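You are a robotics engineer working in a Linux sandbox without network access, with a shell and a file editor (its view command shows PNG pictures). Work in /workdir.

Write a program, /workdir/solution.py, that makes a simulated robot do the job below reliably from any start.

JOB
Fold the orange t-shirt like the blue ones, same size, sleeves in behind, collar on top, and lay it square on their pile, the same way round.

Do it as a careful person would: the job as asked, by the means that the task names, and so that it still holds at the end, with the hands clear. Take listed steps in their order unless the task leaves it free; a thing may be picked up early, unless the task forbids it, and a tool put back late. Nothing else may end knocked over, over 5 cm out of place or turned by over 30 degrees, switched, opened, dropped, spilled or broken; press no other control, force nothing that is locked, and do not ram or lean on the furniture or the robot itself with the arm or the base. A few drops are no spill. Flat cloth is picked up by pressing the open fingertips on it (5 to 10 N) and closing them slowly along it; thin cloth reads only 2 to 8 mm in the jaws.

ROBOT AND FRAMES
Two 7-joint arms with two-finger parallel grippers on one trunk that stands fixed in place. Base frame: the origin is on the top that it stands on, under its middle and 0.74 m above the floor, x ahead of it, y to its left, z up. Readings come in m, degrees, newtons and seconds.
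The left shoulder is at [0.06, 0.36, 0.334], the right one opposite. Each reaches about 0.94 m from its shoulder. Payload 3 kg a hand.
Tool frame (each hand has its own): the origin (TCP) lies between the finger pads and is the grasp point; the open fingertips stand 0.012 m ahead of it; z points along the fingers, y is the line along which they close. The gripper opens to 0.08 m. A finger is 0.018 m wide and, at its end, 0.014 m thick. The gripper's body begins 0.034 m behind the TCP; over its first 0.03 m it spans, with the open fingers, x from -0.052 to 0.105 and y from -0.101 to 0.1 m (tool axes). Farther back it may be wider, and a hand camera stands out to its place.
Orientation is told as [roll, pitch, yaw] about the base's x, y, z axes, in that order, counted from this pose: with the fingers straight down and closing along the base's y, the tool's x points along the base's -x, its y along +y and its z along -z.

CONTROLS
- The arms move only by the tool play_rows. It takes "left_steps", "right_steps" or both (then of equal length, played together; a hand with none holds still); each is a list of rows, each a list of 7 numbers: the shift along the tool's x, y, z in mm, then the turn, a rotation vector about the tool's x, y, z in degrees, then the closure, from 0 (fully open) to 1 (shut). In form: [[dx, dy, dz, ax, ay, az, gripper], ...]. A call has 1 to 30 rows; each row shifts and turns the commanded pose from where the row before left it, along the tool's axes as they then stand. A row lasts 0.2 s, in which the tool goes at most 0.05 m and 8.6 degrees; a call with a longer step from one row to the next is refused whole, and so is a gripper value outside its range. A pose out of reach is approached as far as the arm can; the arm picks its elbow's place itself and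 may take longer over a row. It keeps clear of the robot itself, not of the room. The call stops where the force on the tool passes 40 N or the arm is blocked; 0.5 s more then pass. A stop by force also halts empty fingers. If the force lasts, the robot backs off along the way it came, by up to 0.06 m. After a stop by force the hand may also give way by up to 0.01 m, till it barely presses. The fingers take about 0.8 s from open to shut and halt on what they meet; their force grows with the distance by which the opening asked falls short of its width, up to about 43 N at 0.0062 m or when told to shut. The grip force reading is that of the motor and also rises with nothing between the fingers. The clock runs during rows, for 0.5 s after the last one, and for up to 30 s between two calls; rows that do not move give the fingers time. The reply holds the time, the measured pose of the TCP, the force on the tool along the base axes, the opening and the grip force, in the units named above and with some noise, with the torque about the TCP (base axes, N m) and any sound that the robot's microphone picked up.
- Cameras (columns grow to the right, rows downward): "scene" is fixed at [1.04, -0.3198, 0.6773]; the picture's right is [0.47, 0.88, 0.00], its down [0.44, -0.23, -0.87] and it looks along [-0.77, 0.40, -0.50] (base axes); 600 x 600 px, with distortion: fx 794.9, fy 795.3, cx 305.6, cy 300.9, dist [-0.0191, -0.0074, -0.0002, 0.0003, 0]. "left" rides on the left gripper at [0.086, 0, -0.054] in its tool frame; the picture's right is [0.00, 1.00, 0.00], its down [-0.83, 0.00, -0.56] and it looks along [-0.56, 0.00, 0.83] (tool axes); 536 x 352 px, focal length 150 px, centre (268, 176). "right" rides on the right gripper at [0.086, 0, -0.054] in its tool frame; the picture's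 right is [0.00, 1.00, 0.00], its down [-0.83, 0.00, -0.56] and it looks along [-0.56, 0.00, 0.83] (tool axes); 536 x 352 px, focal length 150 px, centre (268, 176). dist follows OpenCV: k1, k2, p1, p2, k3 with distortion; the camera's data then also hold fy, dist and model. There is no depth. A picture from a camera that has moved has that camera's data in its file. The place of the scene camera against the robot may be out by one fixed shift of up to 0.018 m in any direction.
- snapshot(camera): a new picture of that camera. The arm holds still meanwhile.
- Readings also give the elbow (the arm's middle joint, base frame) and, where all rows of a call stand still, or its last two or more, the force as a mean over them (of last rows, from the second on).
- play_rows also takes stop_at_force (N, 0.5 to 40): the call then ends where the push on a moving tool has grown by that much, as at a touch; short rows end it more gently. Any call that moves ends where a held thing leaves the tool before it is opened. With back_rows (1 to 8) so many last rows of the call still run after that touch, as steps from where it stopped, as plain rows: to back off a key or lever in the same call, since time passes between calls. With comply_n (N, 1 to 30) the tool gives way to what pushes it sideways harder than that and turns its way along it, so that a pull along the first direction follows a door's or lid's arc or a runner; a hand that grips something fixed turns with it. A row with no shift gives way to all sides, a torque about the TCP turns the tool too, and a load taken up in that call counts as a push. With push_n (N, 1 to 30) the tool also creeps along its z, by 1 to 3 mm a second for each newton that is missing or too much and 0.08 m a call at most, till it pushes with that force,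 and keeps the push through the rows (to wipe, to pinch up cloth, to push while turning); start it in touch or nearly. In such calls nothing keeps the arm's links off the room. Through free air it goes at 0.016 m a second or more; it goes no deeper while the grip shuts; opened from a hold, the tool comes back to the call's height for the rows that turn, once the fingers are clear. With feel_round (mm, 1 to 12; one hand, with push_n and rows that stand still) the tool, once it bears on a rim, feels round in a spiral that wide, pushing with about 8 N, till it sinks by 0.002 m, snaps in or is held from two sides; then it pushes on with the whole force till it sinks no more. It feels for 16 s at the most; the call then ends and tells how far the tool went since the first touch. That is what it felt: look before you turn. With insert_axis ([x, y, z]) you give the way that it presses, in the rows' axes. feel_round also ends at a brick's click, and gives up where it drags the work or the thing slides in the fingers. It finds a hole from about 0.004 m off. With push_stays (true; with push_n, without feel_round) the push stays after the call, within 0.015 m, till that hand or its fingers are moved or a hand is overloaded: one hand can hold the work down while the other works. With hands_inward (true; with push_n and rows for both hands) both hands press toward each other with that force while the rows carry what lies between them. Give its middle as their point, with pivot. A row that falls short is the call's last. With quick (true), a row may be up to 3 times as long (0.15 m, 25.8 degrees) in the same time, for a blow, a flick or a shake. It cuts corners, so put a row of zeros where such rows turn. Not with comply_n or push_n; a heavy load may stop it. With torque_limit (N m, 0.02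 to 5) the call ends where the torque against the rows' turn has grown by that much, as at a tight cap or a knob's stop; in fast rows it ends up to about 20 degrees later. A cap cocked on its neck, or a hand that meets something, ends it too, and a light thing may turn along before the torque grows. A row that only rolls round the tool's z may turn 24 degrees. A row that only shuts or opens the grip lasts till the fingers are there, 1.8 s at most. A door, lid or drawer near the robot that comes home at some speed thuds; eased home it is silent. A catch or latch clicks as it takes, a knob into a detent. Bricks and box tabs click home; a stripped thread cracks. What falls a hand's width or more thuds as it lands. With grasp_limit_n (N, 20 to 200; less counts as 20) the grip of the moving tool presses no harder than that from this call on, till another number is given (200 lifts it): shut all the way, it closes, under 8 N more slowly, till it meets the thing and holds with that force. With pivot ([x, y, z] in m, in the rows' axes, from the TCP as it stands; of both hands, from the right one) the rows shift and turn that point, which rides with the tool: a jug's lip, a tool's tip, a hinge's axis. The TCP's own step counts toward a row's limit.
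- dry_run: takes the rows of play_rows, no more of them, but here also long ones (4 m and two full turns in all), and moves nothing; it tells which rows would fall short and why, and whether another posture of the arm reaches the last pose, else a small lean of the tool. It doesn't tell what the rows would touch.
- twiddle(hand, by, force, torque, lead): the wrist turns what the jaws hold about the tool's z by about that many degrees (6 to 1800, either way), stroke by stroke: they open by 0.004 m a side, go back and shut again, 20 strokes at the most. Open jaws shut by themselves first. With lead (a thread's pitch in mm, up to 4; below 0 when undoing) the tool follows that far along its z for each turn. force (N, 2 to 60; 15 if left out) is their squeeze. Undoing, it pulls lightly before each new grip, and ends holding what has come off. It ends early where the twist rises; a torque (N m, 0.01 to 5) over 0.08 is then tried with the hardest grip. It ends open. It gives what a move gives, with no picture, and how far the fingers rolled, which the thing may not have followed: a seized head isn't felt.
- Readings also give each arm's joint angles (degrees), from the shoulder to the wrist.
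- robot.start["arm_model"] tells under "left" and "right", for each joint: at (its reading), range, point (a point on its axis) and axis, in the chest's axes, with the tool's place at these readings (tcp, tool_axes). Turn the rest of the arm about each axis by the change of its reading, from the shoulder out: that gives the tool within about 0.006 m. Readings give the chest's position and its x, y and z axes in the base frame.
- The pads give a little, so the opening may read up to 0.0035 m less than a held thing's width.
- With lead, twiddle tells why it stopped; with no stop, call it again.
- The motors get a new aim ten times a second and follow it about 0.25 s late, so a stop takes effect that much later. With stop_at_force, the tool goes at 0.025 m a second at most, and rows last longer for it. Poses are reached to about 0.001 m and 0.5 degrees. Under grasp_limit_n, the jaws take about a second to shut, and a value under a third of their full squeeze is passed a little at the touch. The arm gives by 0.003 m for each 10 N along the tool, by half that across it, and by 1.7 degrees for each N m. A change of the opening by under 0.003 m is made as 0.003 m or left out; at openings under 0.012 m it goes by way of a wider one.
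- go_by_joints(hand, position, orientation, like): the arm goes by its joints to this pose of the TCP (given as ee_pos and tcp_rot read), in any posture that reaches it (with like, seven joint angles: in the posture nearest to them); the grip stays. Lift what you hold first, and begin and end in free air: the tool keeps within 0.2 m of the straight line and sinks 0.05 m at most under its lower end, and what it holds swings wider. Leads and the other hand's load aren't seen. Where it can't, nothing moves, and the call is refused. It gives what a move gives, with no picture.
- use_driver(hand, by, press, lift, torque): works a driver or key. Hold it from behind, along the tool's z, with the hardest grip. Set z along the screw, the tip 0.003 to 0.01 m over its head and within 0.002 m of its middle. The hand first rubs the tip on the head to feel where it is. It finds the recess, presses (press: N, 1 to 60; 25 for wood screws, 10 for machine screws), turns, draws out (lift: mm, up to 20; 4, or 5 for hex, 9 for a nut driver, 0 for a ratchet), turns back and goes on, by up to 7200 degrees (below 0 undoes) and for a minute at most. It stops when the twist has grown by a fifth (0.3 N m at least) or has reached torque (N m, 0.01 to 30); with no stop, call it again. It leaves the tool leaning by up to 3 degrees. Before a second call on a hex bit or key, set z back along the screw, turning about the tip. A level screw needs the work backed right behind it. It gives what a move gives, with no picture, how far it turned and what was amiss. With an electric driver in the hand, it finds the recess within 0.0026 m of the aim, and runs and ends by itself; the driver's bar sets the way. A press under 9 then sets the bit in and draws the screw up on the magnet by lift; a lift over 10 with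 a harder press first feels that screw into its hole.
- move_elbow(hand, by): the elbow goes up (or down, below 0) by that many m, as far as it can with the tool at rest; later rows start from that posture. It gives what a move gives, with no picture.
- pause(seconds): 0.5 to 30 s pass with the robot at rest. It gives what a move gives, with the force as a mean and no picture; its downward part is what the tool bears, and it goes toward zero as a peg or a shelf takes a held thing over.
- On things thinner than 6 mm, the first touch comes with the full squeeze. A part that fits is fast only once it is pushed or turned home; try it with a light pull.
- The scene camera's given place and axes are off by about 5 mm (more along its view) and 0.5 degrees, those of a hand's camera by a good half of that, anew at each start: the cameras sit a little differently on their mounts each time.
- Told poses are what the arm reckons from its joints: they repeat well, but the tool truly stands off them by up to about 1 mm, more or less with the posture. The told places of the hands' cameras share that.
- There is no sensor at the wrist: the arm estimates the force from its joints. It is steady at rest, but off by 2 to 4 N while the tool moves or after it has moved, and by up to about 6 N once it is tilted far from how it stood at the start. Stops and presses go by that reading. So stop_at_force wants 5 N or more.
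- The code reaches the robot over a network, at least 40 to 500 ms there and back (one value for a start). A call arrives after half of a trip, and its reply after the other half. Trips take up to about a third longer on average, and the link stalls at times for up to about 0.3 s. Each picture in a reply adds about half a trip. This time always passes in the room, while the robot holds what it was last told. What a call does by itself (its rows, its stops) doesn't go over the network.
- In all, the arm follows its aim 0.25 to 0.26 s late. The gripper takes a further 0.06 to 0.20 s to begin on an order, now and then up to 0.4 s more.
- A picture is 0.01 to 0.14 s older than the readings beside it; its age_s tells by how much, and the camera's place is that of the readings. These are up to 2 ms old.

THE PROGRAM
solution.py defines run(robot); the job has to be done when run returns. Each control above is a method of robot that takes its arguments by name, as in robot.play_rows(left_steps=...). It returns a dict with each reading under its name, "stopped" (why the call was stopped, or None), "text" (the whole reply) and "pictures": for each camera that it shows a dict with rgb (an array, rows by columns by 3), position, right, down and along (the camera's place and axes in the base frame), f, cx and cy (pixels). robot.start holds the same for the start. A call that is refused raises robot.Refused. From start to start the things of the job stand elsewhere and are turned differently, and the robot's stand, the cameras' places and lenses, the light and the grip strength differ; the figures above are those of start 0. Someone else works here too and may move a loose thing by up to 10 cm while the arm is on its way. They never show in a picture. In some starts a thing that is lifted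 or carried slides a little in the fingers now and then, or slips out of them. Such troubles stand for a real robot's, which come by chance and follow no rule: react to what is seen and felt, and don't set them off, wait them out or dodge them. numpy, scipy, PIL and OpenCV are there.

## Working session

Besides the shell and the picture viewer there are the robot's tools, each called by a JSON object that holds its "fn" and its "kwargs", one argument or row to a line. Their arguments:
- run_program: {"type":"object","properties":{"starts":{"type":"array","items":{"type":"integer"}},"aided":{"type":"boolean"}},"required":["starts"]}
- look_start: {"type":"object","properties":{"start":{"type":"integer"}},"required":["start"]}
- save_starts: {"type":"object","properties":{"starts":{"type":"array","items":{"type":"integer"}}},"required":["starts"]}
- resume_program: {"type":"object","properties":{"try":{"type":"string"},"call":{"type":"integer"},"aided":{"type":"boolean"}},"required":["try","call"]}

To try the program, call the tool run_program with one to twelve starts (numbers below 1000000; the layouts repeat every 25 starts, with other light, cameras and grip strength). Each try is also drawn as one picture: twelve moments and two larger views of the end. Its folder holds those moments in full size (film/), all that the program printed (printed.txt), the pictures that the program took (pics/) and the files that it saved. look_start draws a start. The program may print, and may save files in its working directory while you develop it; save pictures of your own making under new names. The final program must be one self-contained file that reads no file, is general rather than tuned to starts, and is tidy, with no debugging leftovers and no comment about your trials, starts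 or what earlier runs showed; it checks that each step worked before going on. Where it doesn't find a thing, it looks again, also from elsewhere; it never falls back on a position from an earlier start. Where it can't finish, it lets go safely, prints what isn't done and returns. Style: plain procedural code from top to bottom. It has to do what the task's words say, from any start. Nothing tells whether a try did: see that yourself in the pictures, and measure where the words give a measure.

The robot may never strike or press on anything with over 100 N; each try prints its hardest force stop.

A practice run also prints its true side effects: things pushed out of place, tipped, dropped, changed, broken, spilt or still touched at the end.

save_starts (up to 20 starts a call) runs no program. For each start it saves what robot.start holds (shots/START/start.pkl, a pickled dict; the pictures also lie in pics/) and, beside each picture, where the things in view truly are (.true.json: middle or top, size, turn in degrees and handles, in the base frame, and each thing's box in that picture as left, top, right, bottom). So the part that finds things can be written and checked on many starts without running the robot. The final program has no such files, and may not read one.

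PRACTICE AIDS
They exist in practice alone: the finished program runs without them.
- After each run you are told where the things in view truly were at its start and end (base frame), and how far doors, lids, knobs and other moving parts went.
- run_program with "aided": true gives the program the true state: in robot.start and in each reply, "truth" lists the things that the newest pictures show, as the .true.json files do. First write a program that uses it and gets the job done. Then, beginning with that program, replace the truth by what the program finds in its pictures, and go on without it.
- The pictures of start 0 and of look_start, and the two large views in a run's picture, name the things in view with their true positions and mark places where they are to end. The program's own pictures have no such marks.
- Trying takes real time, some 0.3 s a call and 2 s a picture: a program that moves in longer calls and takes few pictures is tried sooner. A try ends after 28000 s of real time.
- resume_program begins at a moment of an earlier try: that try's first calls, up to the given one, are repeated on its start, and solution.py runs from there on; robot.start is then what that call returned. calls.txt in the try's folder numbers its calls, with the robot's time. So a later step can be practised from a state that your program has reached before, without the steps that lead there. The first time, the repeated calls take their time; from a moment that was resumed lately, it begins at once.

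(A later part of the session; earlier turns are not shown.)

```bash
cd /workdir && cat src/p4_fold.py
```

```text
# ---------------------------------------------------------------- folding

def sleeve_spots(mask, frame, side):
    """Places to pinch the end of a sleeve, best first."""
    rim = local(frame, outline(mask))
    tip, spots = np.max(side * rim[rim[:, 0] > 0.18, 1]), []
    for inset, share in sorted(itertools.product((0.02, 0.035, 0.05, 0.065), (0.5, 0.25, 0.8)), key=lambda p: p[0] + abs(p[1] - 0.5) / 9):
        b = side * (tip - inset)
        spots.append((np.interp(share, (0, 1), span(mask, frame, b, 0.23, 0.42)), b))
    log("sleeve", side, float(tip), np.array(spots[0]))  # DEBUG
    return [place(frame, spot) for spot in spots if np.isfinite(spot).all()]


def hem_spots(mask, frame, side):
    """Places to pinch a corner of the hem, best first."""
    spots = []
    for inset in (0.013, 0.023, 0.033):
        b = side * (side_at(mask, frame, 0.035, side) - inset)
        spots.append((span(mask, frame, b - side * 0.015, -0.04, 0.1)[0] + 0.025, b))
    return [place(frame, spot) for spot in spots if np.isfinite(spot).all()]


def edge_beside(picture, height, frame, a, side):
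    """How far from the shirt's middle a picture shows the cloth's edge at the place a, taken to lie at this height."""
    rgb, seen = redraw(picture, height)
    ab = local(frame, GRID[ndimage.binary_opening(is_orange(rgb) & seen, iterations=2)])
    return np.max(side * ab[np.abs(ab[:, 0] - a) < 0.03, 1], initial=0)


def side_poses(hand, spots, frame):
    return touch_poses(hand, spots, frame[2] - 180 * (hand == "left"), 0.04, turns=(0, 20, -20, -45, -70, -90))


def turn_over(spots, lines, frame, side, first_fold):
    """Pinch at each hand's spots and turn that cloth onto the back, till its fold lies at b = side * that hand's line.

    If the other side is folded already, the place of that first fold tells how far the shirt slides meanwhile.
    """
    yaws = {"left": frame[2] - 180, "right": frame[2]}
    low = come_over({hand: side_poses(hand, spots[hand], frame) for hand in spots})
    log("side", side, lines, low)  # DEBUG
    if low is None or not pinch(low):
        return
    inward = -side * unit(frame[2] - 90)
    radius = {hand: max(0.02, side * local(frame, pose[:2])[1] - lines[hand] - 0.02) for hand, pose in low.items()}
    move([{hand: reaching(hand, pose[:2] + radius[hand] * (1 - np.cos(np.pi * share)) * inward,
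                          pose[2] + share * (0.045 - pose[2]) + 0.7 * radius[hand] * np.sin(np.pi * share),
                          pose[3] + share * (yaws[hand] - pose[3]))
           for hand, pose in low.items()} for share in np.linspace(0.1, 1, 10)])
    spare = dict.fromkeys(low, 0.045)
    for _ in range(3):
        world["tag"] = "raw_fold"  # DEBUG
        further = {}
        for hand in low:
            picture, (a, b) = photo(hand), local(frame, world[hand][:2])
            slid = first_fold[hand] and first_fold[hand] - edge_beside(picture, 0.004, frame, a, -side)
            more = min(1.6 * (edge_beside(picture, 0.021, frame, a, side) - lines[hand] - slid), 0.06 + side * b, spare[hand])
            log("more", hand, float(more), local(frame, world[hand][:2]), float(slid))  # DEBUG
            if more > 0.007 and slid > -0.025 and holding([hand]):
                further[hand] = reaching(hand, world[hand][:2] + more * inward, 0.045, yaws[hand])
                spare[hand] -= more
        if not further:
            break
        move([further], step=0.02)
    move([{hand: reaching(hand, world[hand][:2], 0.024, yaws[hand]) for hand in low}])
    log("held", holding(low))  # DEBUG
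    let_go(0.04)


def fold_side(shirt, side, width, narrower):
    """Fold one side in to this width, counted from the middle or from the first fold, and look till it stays there.

    The sleeve and the hem are drawn in by narrower more. The left hand takes the sleeve if it can get at it.
    """
    frame = shirt["frame"]
    for _ in range(4):
        mask, spots, lines, first_fold = shirt["mask"], {}, {}, {}
        for find, low, high, less in ((sleeve_spots, 0.2, 0.36, narrower[0]), (hem_spots, 0.03, 0.15, narrower[1])):
            fold = np.mean([side_at(mask, frame, low + a, -1) for a in (0.02, 0.07)]) if side > 0 else 0
            reach = np.nan_to_num([side_at(mask, frame, a, side) for a in np.arange(low, high, 0.01)]).max()
            log("reach", side, float(reach), float(fold))  # DEBUG
            if fold + reach > width + 0.017:
                found = find(mask, frame, side)
                hand = "left" if find is sleeve_spots and side_poses("left", found, frame) else "right"
                spots[hand], lines[hand], first_fold[hand] = found, width - less - fold, fold
        if not spots:
            return dict(shirt, frame=frame)
        turn_over(spots, lines, frame, side, first_fold)
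        world["tag"] = "strip" if side > 0 else "first"  # DEBUG
        shirt = look_at_shirt(place(frame, (0.21, 0)), 0.45, 0.008)
        if shirt is None:
            break
    return None


def fold_near_side(shirt):
    """Fold the side toward the robot's middle, then draw the shirt in so that its far side lies open."""
    frame, half = shirt["frame"], world["pile"]["width"] / 2
    if fold_side(shirt, -1, half, (0.006, 0.02)) is None:
        return None
    lane = np.clip(free_lane(0.25, np.arange(0.02, 0.4, 0.04)), 0.165, 0.19)
    goal = np.r_[on_table(lane, 0.025), world["table"][2]]
    for _ in range(3):
        draw_to(frame, goal)
        world["tag"] = "near"  # DEBUG
        shirt = look_at_shirt(place(goal, (0.21, 0)), 0.45)
        if shirt is None:
            return None
        frame, agreed = fit_flat(shirt["mask"], [goal[2]], (1,))
        edge = np.array([side_at(shirt["mask"], frame, a, -1) for a in (0.04, 0.12, 0.2, 0.28)])
        off = local(goal, place(frame, [(0, 0), (0.33, 0)])) - [(0, 0), (0.33, 0)]
        log("near edge", edge, frame, float(agreed), "lane", float(lane), "off", off)  # DEBUG
        if np.abs(off[:, 0]).max() < 0.02 and np.abs(off[:, 1]).max() < 0.03:
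            break
    return dict(shirt, frame=frame) if agreed > 0.75 and np.all(np.abs(edge - half + np.linspace(0.018, 0.006, 4)) < 0.025) else None


def fold_far_side(shirt):
    """Fold the other side, which leaves a strip as wide as the pile."""
    strip = fold_side(shirt, 1, world["pile"]["width"], (0.006, 0.032))
    if strip: log("edges", np.array([[side_at(strip["mask"], strip["frame"], a, s) for a in (0.04, 0.12, 0.2, 0.28, 0.36)] for s in (-1, 1)]))  # DEBUG
    return strip and squared(strip, shirt["frame"][2], 0.41, 0.05)


def squared(shirt, toward, length, leeway):
    """The shirt with the frame of its middle, if it is a rectangle of the pile's width and this length; else None."""
    frame, long, wide = box(shirt["mask"], toward)
    out = beyond(frame, long, wide, outline(shirt["mask"]))
    log("box", frame, long, wide, "out", out.max(), "in", out.min(), np.array(bounds(shirt["mask"], frame[2])[1:]))  # DEBUG
    if abs(long - length) > leeway or abs(wide - world["pile"]["width"]) > 0.035 or out.max() > 0.03:
        return None
    return dict(shirt, frame=frame)


def end_poses(shirt, inset, opening):
    """Touch poses for both hands, level with each other, on the corners at the end away from the collar."""
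    mask, frame = shirt["mask"], shirt["frame"]
    end = np.nanmax([span(mask, frame, b, -0.26, 0)[0] for b in (-0.055, 0, 0.055)])
    sides = np.array([side * side_at(mask, frame, end + 0.03, side) for side in (1, -1)])
    spots = np.c_[[end + inset] * 2, sides.mean() + np.array([1, -1]) * max(0.067, np.ptp(sides) / 2 - 0.022)]
    spots[:, 0] += max(0, 0.01 - local(world["table"], place(frame, spots))[:, 0].min())
    yaw = wrap(2 * (frame[2] - 90), 90) / 2
    spots = sorted(place(frame, spots), key=lambda spot: -spot @ unit(yaw))
    leans, tilt = (-6, -3, -9, 0, -12, -15, 6, -18), -2.5 * unit(frame[2])
    return {hand: touch_poses(hand, [spot, spot - 0.008 * unit(way)], way, opening, leans, (0,), tilt)
            for hand, spot, way in zip(HANDS, spots, (yaw - 180, yaw))}


def move_out(strip):
    """Slide the strip away from the robot's stand, to where both hands can work beside each other."""
    goal = np.r_[on_table(np.clip(free_lane(0.12, np.arange(0.02, 0.46, 0.04)), 0.2, 0.235), 0.025), world["table"][2]]
    for _ in range(2):
        frame = np.r_[place(strip["frame"], (-LENGTH / 2, 0)), strip["frame"][2]]
        log("out", local(goal, frame[:2]), frame[2])  # DEBUG
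        if local(goal, frame[:2])[1] > -0.02:
            break
        draw_to(frame, goal)
        world["tag"] = "out"  # DEBUG
        strip = look_at_shirt(place(goal, (0.21, 0)), 0.45, 0.008)
        strip = strip and squared(strip, goal[2], 0.41, 0.05)
        if strip is None:
            break
    return strip


def under_hands(frame, height):
    """The cloth below the two holding hands, each side of the frame's axis as the hand on that side sees it."""
    b = local(frame, GRID)[..., 1]
    halves = [is_orange(rgb) & seen & (np.abs(b - side * 0.085) <= 0.085)
              for hand, side in zip(HANDS, (1, -1)) for rgb, seen in [redraw(photo(hand), height)]]
    return ndimage.binary_opening(halves[0] | halves[1], iterations=2)


def fold_in_half(strip):
    """Lift the hem, look where that has drawn the collar, and lay the hem just short of it, with a square crease."""
    low = come_over(end_poses(strip, 0.003, 0.05))
    log("half", low)  # DEBUG
    if low is None or not pinch(low, 8.0, 0.004):
        return None
    hem, gap, splay = grasp_frame()
    carry(hem, gap, [(0, 0.02), (-0.025, 0.1), (-0.06, 0.2)], splay)
    world["tag"] = "up"  # DEBUG
    lying = under_hands(hem, 0.008)
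    if not holding(HANDS) or area(lying) < 0.02:
        carry(hem, gap, [(-0.06, 0.2), (0.05, 0.06)], splay)
        return None
    top = follow_collar(strip, lying)
    log("top", local(hem, top[:2]), top[2] - hem[2])  # DEBUG
    carry(top, gap, [(local(top, hem[:2])[0] - 0.06, 0.2), (-0.22, 0.185), (-0.09, 0.1)], splay, 0.03)
    world["tag"] = "loop"  # DEBUG
    loop = under_hands(top, 0.02)
    crease = np.nan_to_num([span(loop, top, b, -0.32, -0.1)[0] for b in (0.06, -0.06)], nan=-0.235)
    end = np.clip(-0.03 - 2 * (world["pile"]["length"] + 0.013 + crease.mean()), -0.075, -0.025)
    skew = np.clip(np.degrees(1.1 * (crease[1] - crease[0]) / gap), -8, 8)
    log("crease", crease, float(end), float(skew) / 1000)  # DEBUG
    move([both(place(top, (end, 0)), top[2] - 90 + skew, gap, z, splay) for z in (0.055, 0.035)], step=0.02)
    let_go(0.04)
    world["tag"] = "packet"  # DEBUG
    packet = look_at_shirt(place(top, (-0.11, 0)), 0.38, 0.015)
    if packet: log("final crease", np.array([span(packet["mask"], top, b, -0.32, -0.1)[0] for b in (0.06, -0.06)]))  # DEBUG
    return packet and squared(packet, top[2], world["pile"]["length"] - 0.025, 0.025)


def turn_round(packet):
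    """Turn the packet on the table till its folded end lies away from the front edge."""
    lanes = np.arange(0.23, 0.155, -0.005)
    lane = next((lane for lane in lanes if off_pile(on_table(lane, 0.15)) > 0.155), lanes[-1])
    goal = np.r_[on_table(lane, 0.15), world["table"][2] - 182]
    for _ in range(3):
        turn = 1.03 * (goal[2] - packet["frame"][2])
        low = come_over({"right": touch_poses("right", [packet["frame"][:2]], 120 - turn / 2, 0.08, (0,))})
        if low is None:
            return None
        slide(low, [{"right": changed(low["right"], goal[:2], turn=by)} for by in (0, turn)], 0.016)
        world["tag"] = "turned"  # DEBUG
        packet = look_at_shirt(goal[:2], 0.38, 0.015)
        packet = packet and squared(packet, goal[2], world["pile"]["length"] - 0.025, 0.025)
        if packet is None or abs(packet["frame"][2] - goal[2]) < 10:
            return packet
    return None


def lay_on_pile(packet):
    """Lift the packet by its folded end and trail it over the pile from the collar end, so that it turns face up."""
    world["tag"] = "pile"  # DEBUG
    if not look_at_pile():
        return None
    low = come_over(end_poses(packet, 0.007, 0.06))
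    log("stack", low)  # DEBUG
    if low is None or not pinch(low, 6.0, 0.008):
        return None
    fold, gap, splay = grasp_frame()
    gap += 0.004
    carry(fold, gap, [(0, 0.02), (0, 0.08), (-0.04, 0.17), (-0.06, 0.28)], splay, 0.045)
    pile = world["pile"]["frame"].copy()
    pile[2] = wrap(pile[2], world["table"][2])
    start, goal = np.r_[grasp_frame()[0], 0], np.r_[place(pile, (-0.04, 0)), pile[2], TILT]
    if holding(HANDS) and move([both(frame[:2], frame[2] - 90, gap, 0.32, splay, frame[3]) for frame in np.linspace(start, goal, 9)]):
        for reach in np.arange(0.13, 0.075, -0.01):
            way = np.array([(-0.04, 0.275), (reach - 0.005, 0.255), (reach, 0.225), (min(reach - 0.01, 0.095), 0.18),
                            (-0.045, 0.055), (-0.087, 0.03)]) + [0, PILE_TOP]
            if in_reach([both(place(pile, (a, 0)), pile[2] - 90, gap, z, splay, TILT) for a, z in way[1:4]]):
                break
        log("reach", float(reach))  # DEBUG
        carry(pile, gap, way, splay, tilt=TILT)
    put_down()
    return packet if lies_neatly() else None


def lies_neatly():
    """Whether the shirt lies square on the pile and has its size, with the print up and in the middle."""
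    pile = world["pile"]
    world["tag"] = "end"  # DEBUG
    picture = look("left", pile["frame"][:2], 0.4)
    shirt = find_shirt(picture, PILE_TOP + 0.008)
    if shirt is None or shirt["print"] is None or pile_has_moved(picture, 0.02):
        return False
    rim, size = outline(shirt["mask"]), np.array([pile["length"], pile["width"]])
    ab = local(pile["frame"], rim)
    proud = np.r_[ab.max(0), -ab.min(0)] - np.tile(size, 2) / 2
    frame, length, width = box(shirt["mask"], pile["frame"][2])
    log("END proud", proud, "box", local(pile["frame"], frame[:2]), frame[2] - pile["frame"][2], length, width, "out", beyond(frame, length, width, rim).max(), "print", local(frame, shirt["print"]))  # DEBUG
    return (np.abs(proud).max() < 0.024 and np.abs([length, width] - size).max() < 0.024
            and beyond(frame, length, width, rim).max() < 0.015 and abs(local(frame, shirt["print"])[1]) < 0.022)


def look_at_table():
    """Find the table's front edge, first from where the hands are, then from above it; tell whether it was found."""
    for hand, lift in (("left", 0), ("right", 0), ("right", 0.08), ("right", 0.08)):
        if lift:
            move([{hand: changed(world[hand], z=world[hand][2] + lift)}])
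        rough = find_table(photo(hand))
        if rough is not None:
            world["table"] = rough
            fine = find_table(look("right", on_table(0.29, 0.23), 0.5))
            world["table"] = rough if fine is None else fine
            log("table", rough, world["table"])  # DEBUG
            return True
    return False


def fold_and_stack(tangled):
    """One go at the whole job; give what is left undone, or None."""
    shirt = spread(tangled)
    if shirt is None:
        return "the orange shirt could not be spread out"
    for step, undone in ((fold_near_side, "its first side is not folded in"),
                         (fold_far_side, "its second side is not folded in"),
                         (move_out, "it is not folded in half"),
                         (fold_in_half, "it is not folded in half"),
                         (turn_round, "it is folded, but not on the pile"),
                         (lay_on_pile, "it does not lie neatly on the pile")):
        log("STEP", step.__name__, world["reply"]["clock"])  # DEBUG
        shirt = step(shirt)
        if shirt is None:
            return undone
    return None
```

```bash
cd /workdir && cat src/p0_head.py src/p2_move.py
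```

```text
"""Spread the orange t-shirt, fold it like the blue ones and lay it on their pile.

Lengths are in metres, angles in degrees. A heading is a direction on the table, counted from the
base's x axis. A place on the shirt is (a, b): a from the hem toward the collar, b to the right.
"""
import itertools
import pickle  # DEBUG

import cv2
import numpy as np
from scipy import ndimage, optimize
from scipy.spatial.transform import Rotation

HANDS = ("left", "right")
OTHER = {"left": "right", "right": "left"}
SHOULDER = {"left": np.array([0.06, 0.36, 0.334]), "right": np.array([0.06, -0.36, 0.334])}
DOWN = np.diag([-1.0, 1.0, -1.0])
PILE_TOP = 0.042
APART, FOREARM = 0.172, 0.02    # the room that the arms need between them, and what a forearm needs more
TILT = 30                       # the hands' lean while they lay the packet on the pile
TIME_LIMIT, ATTEMPTS = 3000, 3

# The underside of a hand in its tool frame, without the fingers: the body and the camera.
UNDERSIDE = np.array([(x, y, -0.034) for x in (-0.05, 0, 0.035) for y in np.linspace(-0.1, 0.1, 7)]
                     + [(x, y, -0.034) for x in (0.07, 0.107) for y in (-0.03, 0.03)])

# Half the outline of the flat shirt, without its sleeve.
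HALF_WIDTH, LENGTH = 0.158, 0.43
BODY = np.array([(0, 0), (0, HALF_WIDTH), (0.25, HALF_WIDTH), (0.39, 0.13), (LENGTH, 0.047), (0.415, 0)])

# Pictures are redrawn as maps of the table with square cells.
CELL = 0.002
CORNER = np.array([-0.1, -0.4])
GRID = np.stack(np.meshgrid(np.arange(-0.1, 0.95, CELL), np.arange(-0.4, 0.75, CELL), indexing="ij"), -1)

world = {}              # the robot, its last reply, the commanded poses, the table and the pile


def log(*words):  # DEBUG
    with open("log.txt", "a") as f:  # DEBUG
        print(*[np.round(w, 3).tolist() if isinstance(w, (np.ndarray, float)) else {k[0]: np.round(v, 3).tolist() for k, v in w.items()} if isinstance(w, dict) and "name" not in w else w for w in words], file=f)  # DEBUG
# DEBUG
# DEBUG
# ---------------------------------------------------------------- plane geometry

def unit(angle):
    return np.array([np.cos(np.radians(angle)), np.sin(np.radians(angle))])


def heading(vector):
    return float(np.degrees(np.arctan2(vector[1], vector[0])))


def wrap(angle, near=0.0):
    return (angle - near + 180) % 360 - 180 + near


def place(frame, ab):
    """Base coordinates of points (a, b) in a frame (x, y, heading)."""
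    ab = np.asarray(ab, float)
    return np.asarray(frame[:2]) + ab[..., :1] * unit(frame[2]) + ab[..., 1:] * unit(frame[2] - 90)


def local(frame, xy):
    """The reverse of place."""
    d = np.asarray(xy, float) - frame[:2]
    return np.stack([d @ unit(frame[2]), d @ unit(frame[2] - 90)], -1)


def along_path(points, spacing=0.005):
    points = np.asarray(points, float)
    run = np.r_[0, np.cumsum(np.linalg.norm(np.diff(points, axis=0), axis=1))]
    steps = np.arange(0, run[-1], spacing)
    return np.stack([np.interp(steps, run, points[:, k]) for k in (0, 1)], -1)


def mirrored(half):
    return np.vstack([half, half[::-1] * [1, -1]])


# ---------------------------------------------------------------- moving the arms
# A pose is [x, y, z, yaw, lean toward x, lean toward y, closure]; a stage holds a pose for one or both hands.

def on_table(along, across):
    """Base coordinates of a place along the table from the robot, and across it from the front edge."""
    return place(world["table"], np.stack([across, along], -1))


def closure(opening):
    return 1 - opening / 0.08


def axes(pose):
    lean = Rotation.from_rotvec([-pose[5], pose[4], 0], degrees=True)
    return (lean * Rotation.from_euler("z", pose[3], degrees=True)).as_matrix() @ DOWN


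def take_measured_pose(hand):
    turn = Rotation.from_euler("xyz", world["reply"][hand + "_tcp_rot"], degrees=True)
    up = turn.apply([0, 0, 1])
    lean = unit(heading(up)) * np.degrees(np.arccos(min(up[2], 1.0)))
    yaw = heading((Rotation.from_rotvec([lean[1], -lean[0], 0], degrees=True) * turn).apply([1, 0, 0]))
    world[hand] = np.r_[world["reply"][hand + "_ee_pos"], wrap(yaw, world[hand][3]), lean, world[hand][6]]


def arm_line(hand, pose):
    """Hand, flange, wrist and elbow of an arm that keeps its elbow up."""
    fingers = axes(pose)[:, 2]
    flange = pose[:3] - 0.207 * fingers - SHOULDER[hand]
    out = np.r_[unit(heading(flange)), 0]
    offset = out - (out @ fingers) * fingers
    wrist = flange - 0.088 * offset / np.linalg.norm(offset)
    span = np.linalg.norm(wrist)
    bend = np.arccos(np.clip((0.3266 ** 2 + span ** 2 - 0.3928 ** 2) / (2 * 0.3266 * span), -1, 1))
    tilt = np.arctan2(wrist @ out, wrist[2]) - bend
    elbow = 0.3266 * (np.sin(tilt) * out + [0, 0, np.cos(tilt)])
    return SHOULDER[hand] + np.array([flange + 0.03 * fingers, flange, wrist, elbow])


def behind(elbow):
    """How far the left elbow stands behind its shoulder, toward the wall."""
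    return (elbow - SHOULDER["left"])[:2] @ unit(world["table"][2])


def room(hand, pose):
    """How far the arm is from being folded up or stretched, and the left elbow from the wall behind it."""
    wrist, elbow = arm_line(hand, pose)[2:]
    span = np.linalg.norm(wrist - SHOULDER[hand])
    return min(span - 0.25, 0.70 - span, 0.09 - behind(elbow) if hand == "left" else 1)


def between_arms(stage):
    """The least distance between the middle lines of both arms, less what their thick parts need more."""
    lines = {hand: arm_line(hand, stage.get(hand, world[hand])) for hand in HANDS}
    left, right = (np.vstack([line[:2], np.linspace(line[2], line[3], 9), np.linspace(line[3], SHOULDER[hand], 6)])
                   for hand, line in lines.items())
    more = np.r_[0, 0, np.full(15, FOREARM)]
    return np.min(np.linalg.norm(left[:, None] - right, axis=-1) - more[:, None] - more)


def lowest(pose, opening=0.055):
    """The lowest height of the TCP at which neither fingers nor hand bear on the table or the pile."""
    tips = [(x, y, 0.012) for x in (-0.009, 0.009) for y in np.linspace(-1, 1, 5) * (opening / 2 + 0.016)]
    parts = np.vstack([tips, UNDERSIDE]) @ axes(pose).T
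    over_pile = off_pile(pose[:2] + parts[:, :2]) < 0.012 if "pile" in world else 0
    return np.max(PILE_TOP * over_pile - parts[:, 2]) + 0.0015


def reaching(hand, xy, z, yaw, grip=1, lean=(0, 0)):
    """The pose at this place, clear of the pile, that leans no more than the arm needs."""
    out = np.asarray(xy) - SHOULDER[hand][:2]
    way = unit(heading(out)) * (1 if np.linalg.norm(out) < 0.6 else -1)
    poses = [np.r_[xy, z, yaw, lean + more * way, grip] for more in range(0, 52, 2)]
    pose = next((pose for pose in poses if room(hand, pose) >= 0), max(poses, key=lambda pose: room(hand, pose)))
    return changed(pose, z=max(z, lowest(pose) + 0.006))


def eased(stage):
    """The stage with the hands leaning no more than it takes to reach and to keep the arms apart."""
    start = {hand: reaching(hand, pose[:2], pose[2], pose[3], pose[6], pose[4:6]) for hand, pose in stage.items()}
    if len(stage) == 1 or between_arms(start) > APART:
        return start

    def leaning(leans):
        return {hand: np.r_[pose[:4], lean, pose[6]] for hand, lean in zip(HANDS, leans.reshape(2, 2)) for pose in [start[hand]]}

    def faults(leans):
        poses = leaning(leans)
        lacking = [APART + 0.003 - between_arms(poses)] + [-room(hand, pose) for hand, pose in poses.items()]
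        lacking += [lowest(pose) + 0.003 - pose[2] for pose in poses.values()]
        return np.r_[(leans - np.r_[stage["left"][4:6], stage["right"][4:6]]) / 30, 300 * np.maximum(lacking, 0)]

    poses = leaning(optimize.least_squares(faults, np.r_[start["left"][4:6], start["right"][4:6]], x_scale=10, max_nfev=25).x)
    return {hand: changed(pose, z=max(pose[2], lowest(pose) + 0.002)) for hand, pose in poses.items()}


def changed(pose, xy=None, z=None, grip=None, turn=0):
    return np.r_[pose[:2] if xy is None else xy, pose[2] if z is None else z, pose[3] + turn, pose[4:6],
                 pose[6] if grip is None else grip]


def as_rows(path):
    steps = {}
    for hand in path[0]:
        poses = [world[hand]] + [stage[hand] for stage in path]
        steps[hand + "_steps"] = [
            np.r_[1000 * axes(old).T @ (new - old)[:3], Rotation.from_matrix(axes(old).T @ axes(new)).as_rotvec(degrees=True),
                  np.clip(new[6], 0, 1)].tolist() for old, new in zip(poses, poses[1:])]
    return steps


def divide(stages, step):
    """The stages cut into rows."""
    now = {hand: world[hand] for hand in HANDS if any(hand in stage for stage in stages)}
    path = []
    for stage in stages:
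        change = {hand: stage.get(hand, now[hand]) - now[hand] for hand in now}
        count = max(max(np.linalg.norm(c[:3]) / step, (abs(c[3]) + np.linalg.norm(c[4:6])) / 8.41) for c in change.values())
        count = max(1, int(np.ceil(count)))
        path += [{hand: now[hand] + change[hand] * (k + 1) / count for hand in now} for k in range(count)]
        now = path[-1]
    return path


def in_reach(stages):
    path = divide(stages, 0.2)
    path = path[(len(path) - 1) % 2::2] if len(path) > 30 else path
    try:
        text = world["robot"].dry_run(**as_rows(path[:30]))["text"]
    except world["robot"].Refused:
        return False
    log("dry", text[:230])  # DEBUG
    return "fall short" not in text


def safe_rows(path):
    """How many of these rows may be played in one go: only a few while the left elbow is near the wall.

    An elbow that has swung toward the wall is first raised back over its arm.
    """
    if "left" not in path[0]:
        return len(path)
    back = np.array([behind(arm_line("left", stage["left"])[3]) for stage in [world] + path])
    near = np.flatnonzero(back > 0.04)
    if not len(near) or near[0] > 3:
        return near[0] - 1 if len(near) else len(path)
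    for limit in (max(0.1, back[0] + 0.02), 0.147, 0.147):
        if behind(world["reply"]["left_elbow"]) > limit:
            world["reply"] = world["robot"].move_elbow(hand="left", by=0.2)
            log("ELBOW", world["reply"]["left_elbow"], world["reply"]["left_joint angles"])  # DEBUG
    count = int((0.18 - behind(world["reply"]["left_elbow"])) / 0.03)
    return min(len(path), max(count, int(back[1] < back[0] + 0.002)))


def move(stages, step=0.045):
    """Go through the stages in straight lines, as nearly as the arms can; tell whether the last was reached."""
    path, shortfalls = divide(stages, step), 0
    while path:
        count = safe_rows(path[:30])
        if count == 0:
            log("ABORT for elbow")  # DEBUG
            return False
        reply = world["reply"] = world["robot"].play_rows(**as_rows(path[:count]))
        world.update(path[count - 1])
        log("move t", reply["clock"], *[(h[0], reply[h + "_ee_pos"], np.round(world[h][3:6]).tolist(), reply[h + "_wrist_force"], reply[h + "_opening"]) for h in path[0]], "elb %.2f/%.2f" % (reply["left_elbow"][1] - reply["left_elbow"][0], 0.3 + 1.414 * behind(arm_line("left", world["left"])[3])), "j", *[np.round(reply[h + "_joint angles"]).astype(int)[[0, 1, 2, 6]].tolist() for h in HANDS], "ap %.3f" % between_arms(world), [l for l in reply["text"].split("\n") if not l.startswith(("left_", "right_", "chest", "clock", "left joints", "right joints", "hardest", "stops so"))])  # DEBUG
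        astray = max(np.linalg.norm(reply[hand + "_ee_pos"] - world[hand][:3]) for hand in path[0])
        if reply["stopped"] or "out of reach" in reply["text"] or astray > 0.012:
            for hand in path[0]:
                take_measured_pose(hand)
            misses = [max(np.linalg.norm((stage[hand] - world[hand])[:3]) for hand in stage) for stage in path[:count]]
            path, shortfalls = divide(path[np.argmin(misses) + 1:], 0.048), shortfalls + 1
            only_short = "out of reach" in reply["text"] and "leant" not in reply["text"]
            if not only_short or shortfalls > 8 or min(misses) > (0.028 if path else 0.012):
                log("ABORT")  # DEBUG
                return False
        else:
            path = path[count:]
    return True


def rise(height=0.12):
    low = [hand for hand in HANDS if world[hand][2] < height]
    if low:
        move([{hand: raised(hand, world[hand], height) for hand in low}])


def photo(hand):
    picture = dict(world["robot"].snapshot(camera=hand)["pictures"][hand])
    picture["opening"] = world["reply"][hand + "_opening"]
    world["n"] = world.get("n", 0) + 1  # DEBUG
    pickle.dump({"pic": picture, "table": world["table"], "pile": world.get("pile")}, open("v%03d_%s_%s.pkl" % (world["n"], hand, world.get("tag", "")), "wb"))  # DEBUG
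    log("photo", world["n"], hand, world.get("tag", ""))  # DEBUG
    return picture


def scene(tag):  # DEBUG
    world["n"] = world.get("n", 0) + 1  # DEBUG
    pickle.dump({"pic": dict(world["robot"].snapshot(camera="scene")["pictures"]["scene"])}, open("v%03d_scene_%s.pkl" % (world["n"], tag), "wb"))  # DEBUG
# DEBUG
# DEBUG
def twisted(hand, limit=55):
    return abs(world["reply"][hand + "_joint angles"][2]) > limit


def untwist(hand, pose):
    """Go to the pose by the joints, in the posture with the upper arm not turned about itself."""
    mirror = -1 if hand == "left" else 1
    shoulder = mirror * heading(pose[:2] - SHOULDER[hand][:2])
    turn = Rotation.from_matrix(axes(pose) @ DOWN).as_euler("xyz", degrees=True)
    try:
        world["reply"] = world["robot"].go_by_joints(hand=hand, position=pose[:3].tolist(), orientation=turn.tolist(),
                                                     like=[shoulder, 25, 0, 90, 0, 65, shoulder - mirror * pose[3]])
    except world["robot"].Refused:
        log("REFUSED")  # DEBUG
        return
    take_measured_pose(hand)
    log("UNWIND", hand, world["reply"]["clock"], world["reply"][hand + "_joint angles"], world["reply"]["stopped"])  # DEBUG


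def step_aside(hand):
    """Take an empty hand out of the other's way and view."""
    if carrying(hand):
        return
    along, across, turn = (0.84, 0.22, 225) if hand == "left" else (0.2, -0.38, 45)
    pose = np.r_[on_table(along, across), 0.33, world["table"][2] - turn, 0, 0, 0]
    if np.linalg.norm((pose - world[hand])[:3]) > 0.01:
        move([{hand: pose}])
    if twisted(hand):
        untwist(hand, pose)


def look(hand, xy, height):
    """A picture from this height straight above xy, or from as near to that as the arm gets."""
    rise()
    step_aside(OTHER[hand])
    if twisted(hand):
        step_aside(hand)
    yaw = world["table"][2] - (0 if hand == "right" else 225)
    for share in np.linspace(0, 1, 11):
        spot = xy + share * (on_table(0.3, 0.15) - xy)
        pose = np.r_[spot + 0.062 * unit(yaw), height - 0.08, yaw, 20 * unit(yaw), 0]
        if room(hand, pose) >= 0 and between_arms({hand: pose}) > APART:
            break
    move([{hand: pose}])
    return photo(hand)


def look_at_pile():
    """Find the pile anew; tell whether it was found."""
    spots = [world["pile"]["frame"][:2]] if "pile" in world else []
    for spot in spots + [on_table(along, 0.25) for along in (0.55, 0.7, 0.4)]:
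        for _ in range(2):
            picture = look("left", spot, 0.4)
            pile = find_pile(picture)
            covered = pile and any(pile[side] < world.get("pile", pile)[side] - 0.015 for side in ("length", "width"))
            if pile and not covered and np.linalg.norm(pile["frame"][:2] - spot) < 0.08:
                world["pile"] = pile
                log("pile", pile["frame"], pile["length"], pile["width"])  # DEBUG
                return True
            rgb, seen = redraw(picture, PILE_TOP)
            blue = largest(is_blue(rgb) & seen)
            if area(blue) < 0.003:
                break
            spot = GRID[blue].mean(0)
    return False


def look_at_shirt(spot, height=0.5, thickness=0.004):
    """The shirt seen whole from above: first from over spot, then from elsewhere; None if it is not found."""
    for spot in [spot] + [on_table(along, 0.22) for along in (0.3, 0.5, 0.15)]:
        for _ in range(2):
            picture = look("right", spot, height)
            if pile_has_moved(picture, 0.035):
                log("PILE MOVED")  # DEBUG
                look_at_pile()
            shirt = find_shirt(picture, surface(GRID) + thickness)
            if shirt is None:
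                break
            if shirt["whole"]:
                return shirt
            spot, height = GRID[shirt["mask"]].mean(0), 0.53
    return None


# ---------------------------------------------------------------- touching the cloth

def touch_poses(hand, spots, yaw, opening, leans=(0, 10, -10, 20), turns=(0, 20, -20), tilt=(0, 0)):
    """The poses, best first, in which both fingertips would bear on the table or both on top of the pile."""
    found = []
    for (rank, xy), turn, lean in itertools.product(enumerate(spots), turns, leans):
        pose = np.r_[xy, 0, yaw + turn, lean * unit(yaw + turn) + tilt, closure(opening)]
        pose[2] = lowest(pose, opening)
        on_top = off_pile(xy + np.outer([1, -1], unit(yaw + turn + 90)) * (opening / 2 + 0.007)).max() < -0.008
        gaping = pose[2] - PILE_TOP * on_top > 0.017 + 0.0008 * np.linalg.norm(tilt)
        if gaping or local(world["table"], xy)[0] < 0.008 or np.linalg.norm(xy) < 0.08:
            continue
        if min(room(hand, pose), room(hand, changed(pose, z=pose[2] + 0.04))) > -0.004:
            found.append((rank + abs(turn) / 15 + abs(lean) / 12, pose))
    return [pose for _, pose in sorted(found, key=lambda entry: entry[0])]


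def raised(hand, pose, z):
    return reaching(hand, pose[:2], z, pose[3], pose[6], pose[4:6])


def arms_clear(low):
    """Whether the arms keep apart in these touch poses; one that works alone must be free to rise there as well."""
    lifts = (0, 0.1, 0.2) if len(low) == 1 else (0,)
    return all(between_arms({hand: changed(pose, z=pose[2] + lift) for hand, pose in low.items()}) > APART for lift in lifts)


def come_over(options):
    """Bring the hands over the first of their touch poses that the arms can reach together, and give these."""
    rise()
    for hand in HANDS:
        if hand not in options or twisted(hand):
            step_aside(hand)
    pairs = sorted(itertools.product(*(enumerate(poses) for poses in options.values())), key=lambda pair: sum(k for k, _ in pair))
    pairs = (dict(zip(options, (pose for _, pose in pair))) for pair in pairs[:2000])
    pairs = list(itertools.islice(filter(arms_clear, pairs), 12))
    if not pairs:
        return None
    high = eased({hand: changed(pose, z=0.17) for hand, pose in pairs[0].items()})
    for hand in HANDS[::-1]:
        if hand in high:
            move([{hand: high[hand]}])
    if "left" in high and twisted("left", 90):
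        untwist("left", high["left"])
    for low in pairs:
        over = eased({hand: changed(pose, z=pose[2] + 0.09) for hand, pose in low.items()})
        if in_reach([over, low]):
            return low if move([over]) else None
    return None


def press(low, force, thickness):
    """Sink in small steps till each hand bears on the cloth with this force or is at its lowest."""
    move([{hand: changed(pose, z=pose[2] + thickness + above) for hand, pose in low.items()} for above in (0.035, 0.02, 0.01)])
    free = {hand: world["reply"][hand + "_wrist_force"][2] for hand in low}
    left_to_go = {hand: world["reply"][hand + "_ee_pos"][2] - pose[2] for hand, pose in low.items()}
    sink = {hand: left_to_go[hand] - thickness for hand in low}
    while sink:
        move([{hand: changed(world[hand], z=world[hand][2] - by) for hand, by in sink.items()}], step=0.005)
        left_to_go = {hand: left_to_go[hand] - by for hand, by in sink.items()}
        sink = {hand: min(0.002, rest) for hand, rest in left_to_go.items()
                if rest > 0.0005 and world["reply"][hand + "_wrist_force"][2] - free[hand] < force}
        if world["reply"]["stopped"]:
            sink = {hand: by for hand, by in sink.items() if hand + " hand" not in world["reply"]["text"]}


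def holding(hands):
    return all(world["reply"][hand + "_opening"] > 0.0009 for hand in hands)


def carrying(hand):
    return world[hand][6] > 0.9 and holding([hand])


def let_go(opening=0.05, hands=HANDS):
    shut = [hand for hand in hands if world[hand][6] > closure(opening)]
    if shut:
        move([{hand: changed(world[hand], grip=closure(opening)) for hand in shut}])


def still_there(shirt, low):
    """Whether the hands over their spots see the cloth as it was seen before."""
    for hand, pose in low.items():
        rgb, seen = redraw(photo(hand), surface(GRID) + 0.006)
        near = seen & (np.linalg.norm(GRID - pose[:2], axis=-1) < 0.045)
        now, before = is_orange(rgb) & near, shirt["mask"] & near
        log("still there", hand, float((now & before).sum() / max(1, (now | before).sum())))  # DEBUG
        if (now & before).sum() < 0.5 * (now | before).sum():
            return False
    return True


def pinch(low, force=4.0, thickness=0.003):
    """Pick up the cloth under the hands; a hand that gets none tries once more, harder. Tell whether all hold it."""
    hands = list(low)
    for _ in range(2):
        press(low, force, thickness)
        for _ in range(3):
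            if move([{hand: changed(world[hand], grip=1) for hand in low}]):
                break
            move([{hand: changed(world[hand], z=world[hand][2] + 0.001, grip=closure(0.03)) for hand in low}])
        low = {hand: changed(pose, z=pose[2] - 0.001) for hand, pose in low.items()
               if not holding([hand]) or world["reply"][hand + "_opening"] > 0.025}
        if not low:
            return True
        force += 3
        log("MISSED", *low)  # DEBUG
    let_go(hands=hands)
    return False


def slide(low, stages, thickness):
    """Press the open hands on the cloth and push it through the stages, at the height where they bear on it."""
    press(low, 3.0, thickness)
    move([{hand: changed(pose, z=world[hand][2]) for hand, pose in stage.items()} for stage in stages], step=0.02)


def both(middle, along, gap, z, splay=(0, 0), tilt=0):
    """A stage with the shut hands gap apart round middle; along is the heading from the right to the left."""
    way, lean = unit(along), tilt * unit(along - 90)
    return eased({"left": np.r_[middle + gap / 2 * way, z, along - 180, lean + splay[0] * way, 1],
                  "right": np.r_[middle - gap / 2 * way, z, along, lean - splay[1] * way, 1]})


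def grasp_frame():
    """The frame between the hands, with the left one on its right, their distance and their outward leans."""
    line = (world["left"] - world["right"])[:2]
    splay = world["left"][4:6] @ unit(heading(line)), -world["right"][4:6] @ unit(heading(line))
    return np.r_[(world["left"] + world["right"])[:2] / 2, heading(line) + 90], np.linalg.norm(line), splay


def carry(frame, gap, way, splay=(0, 0), step=0.035, tilt=0):
    """Take both hands along a way of points (a, z) on the axis of a frame, the left hand on the frame's right."""
    points = np.vstack([along_path(way, step - 0.001), way[-1]])[1:]
    return move([both(place(frame, (a, 0)), frame[2] - 90, gap, z, splay, tilt) for a, z in points])
```

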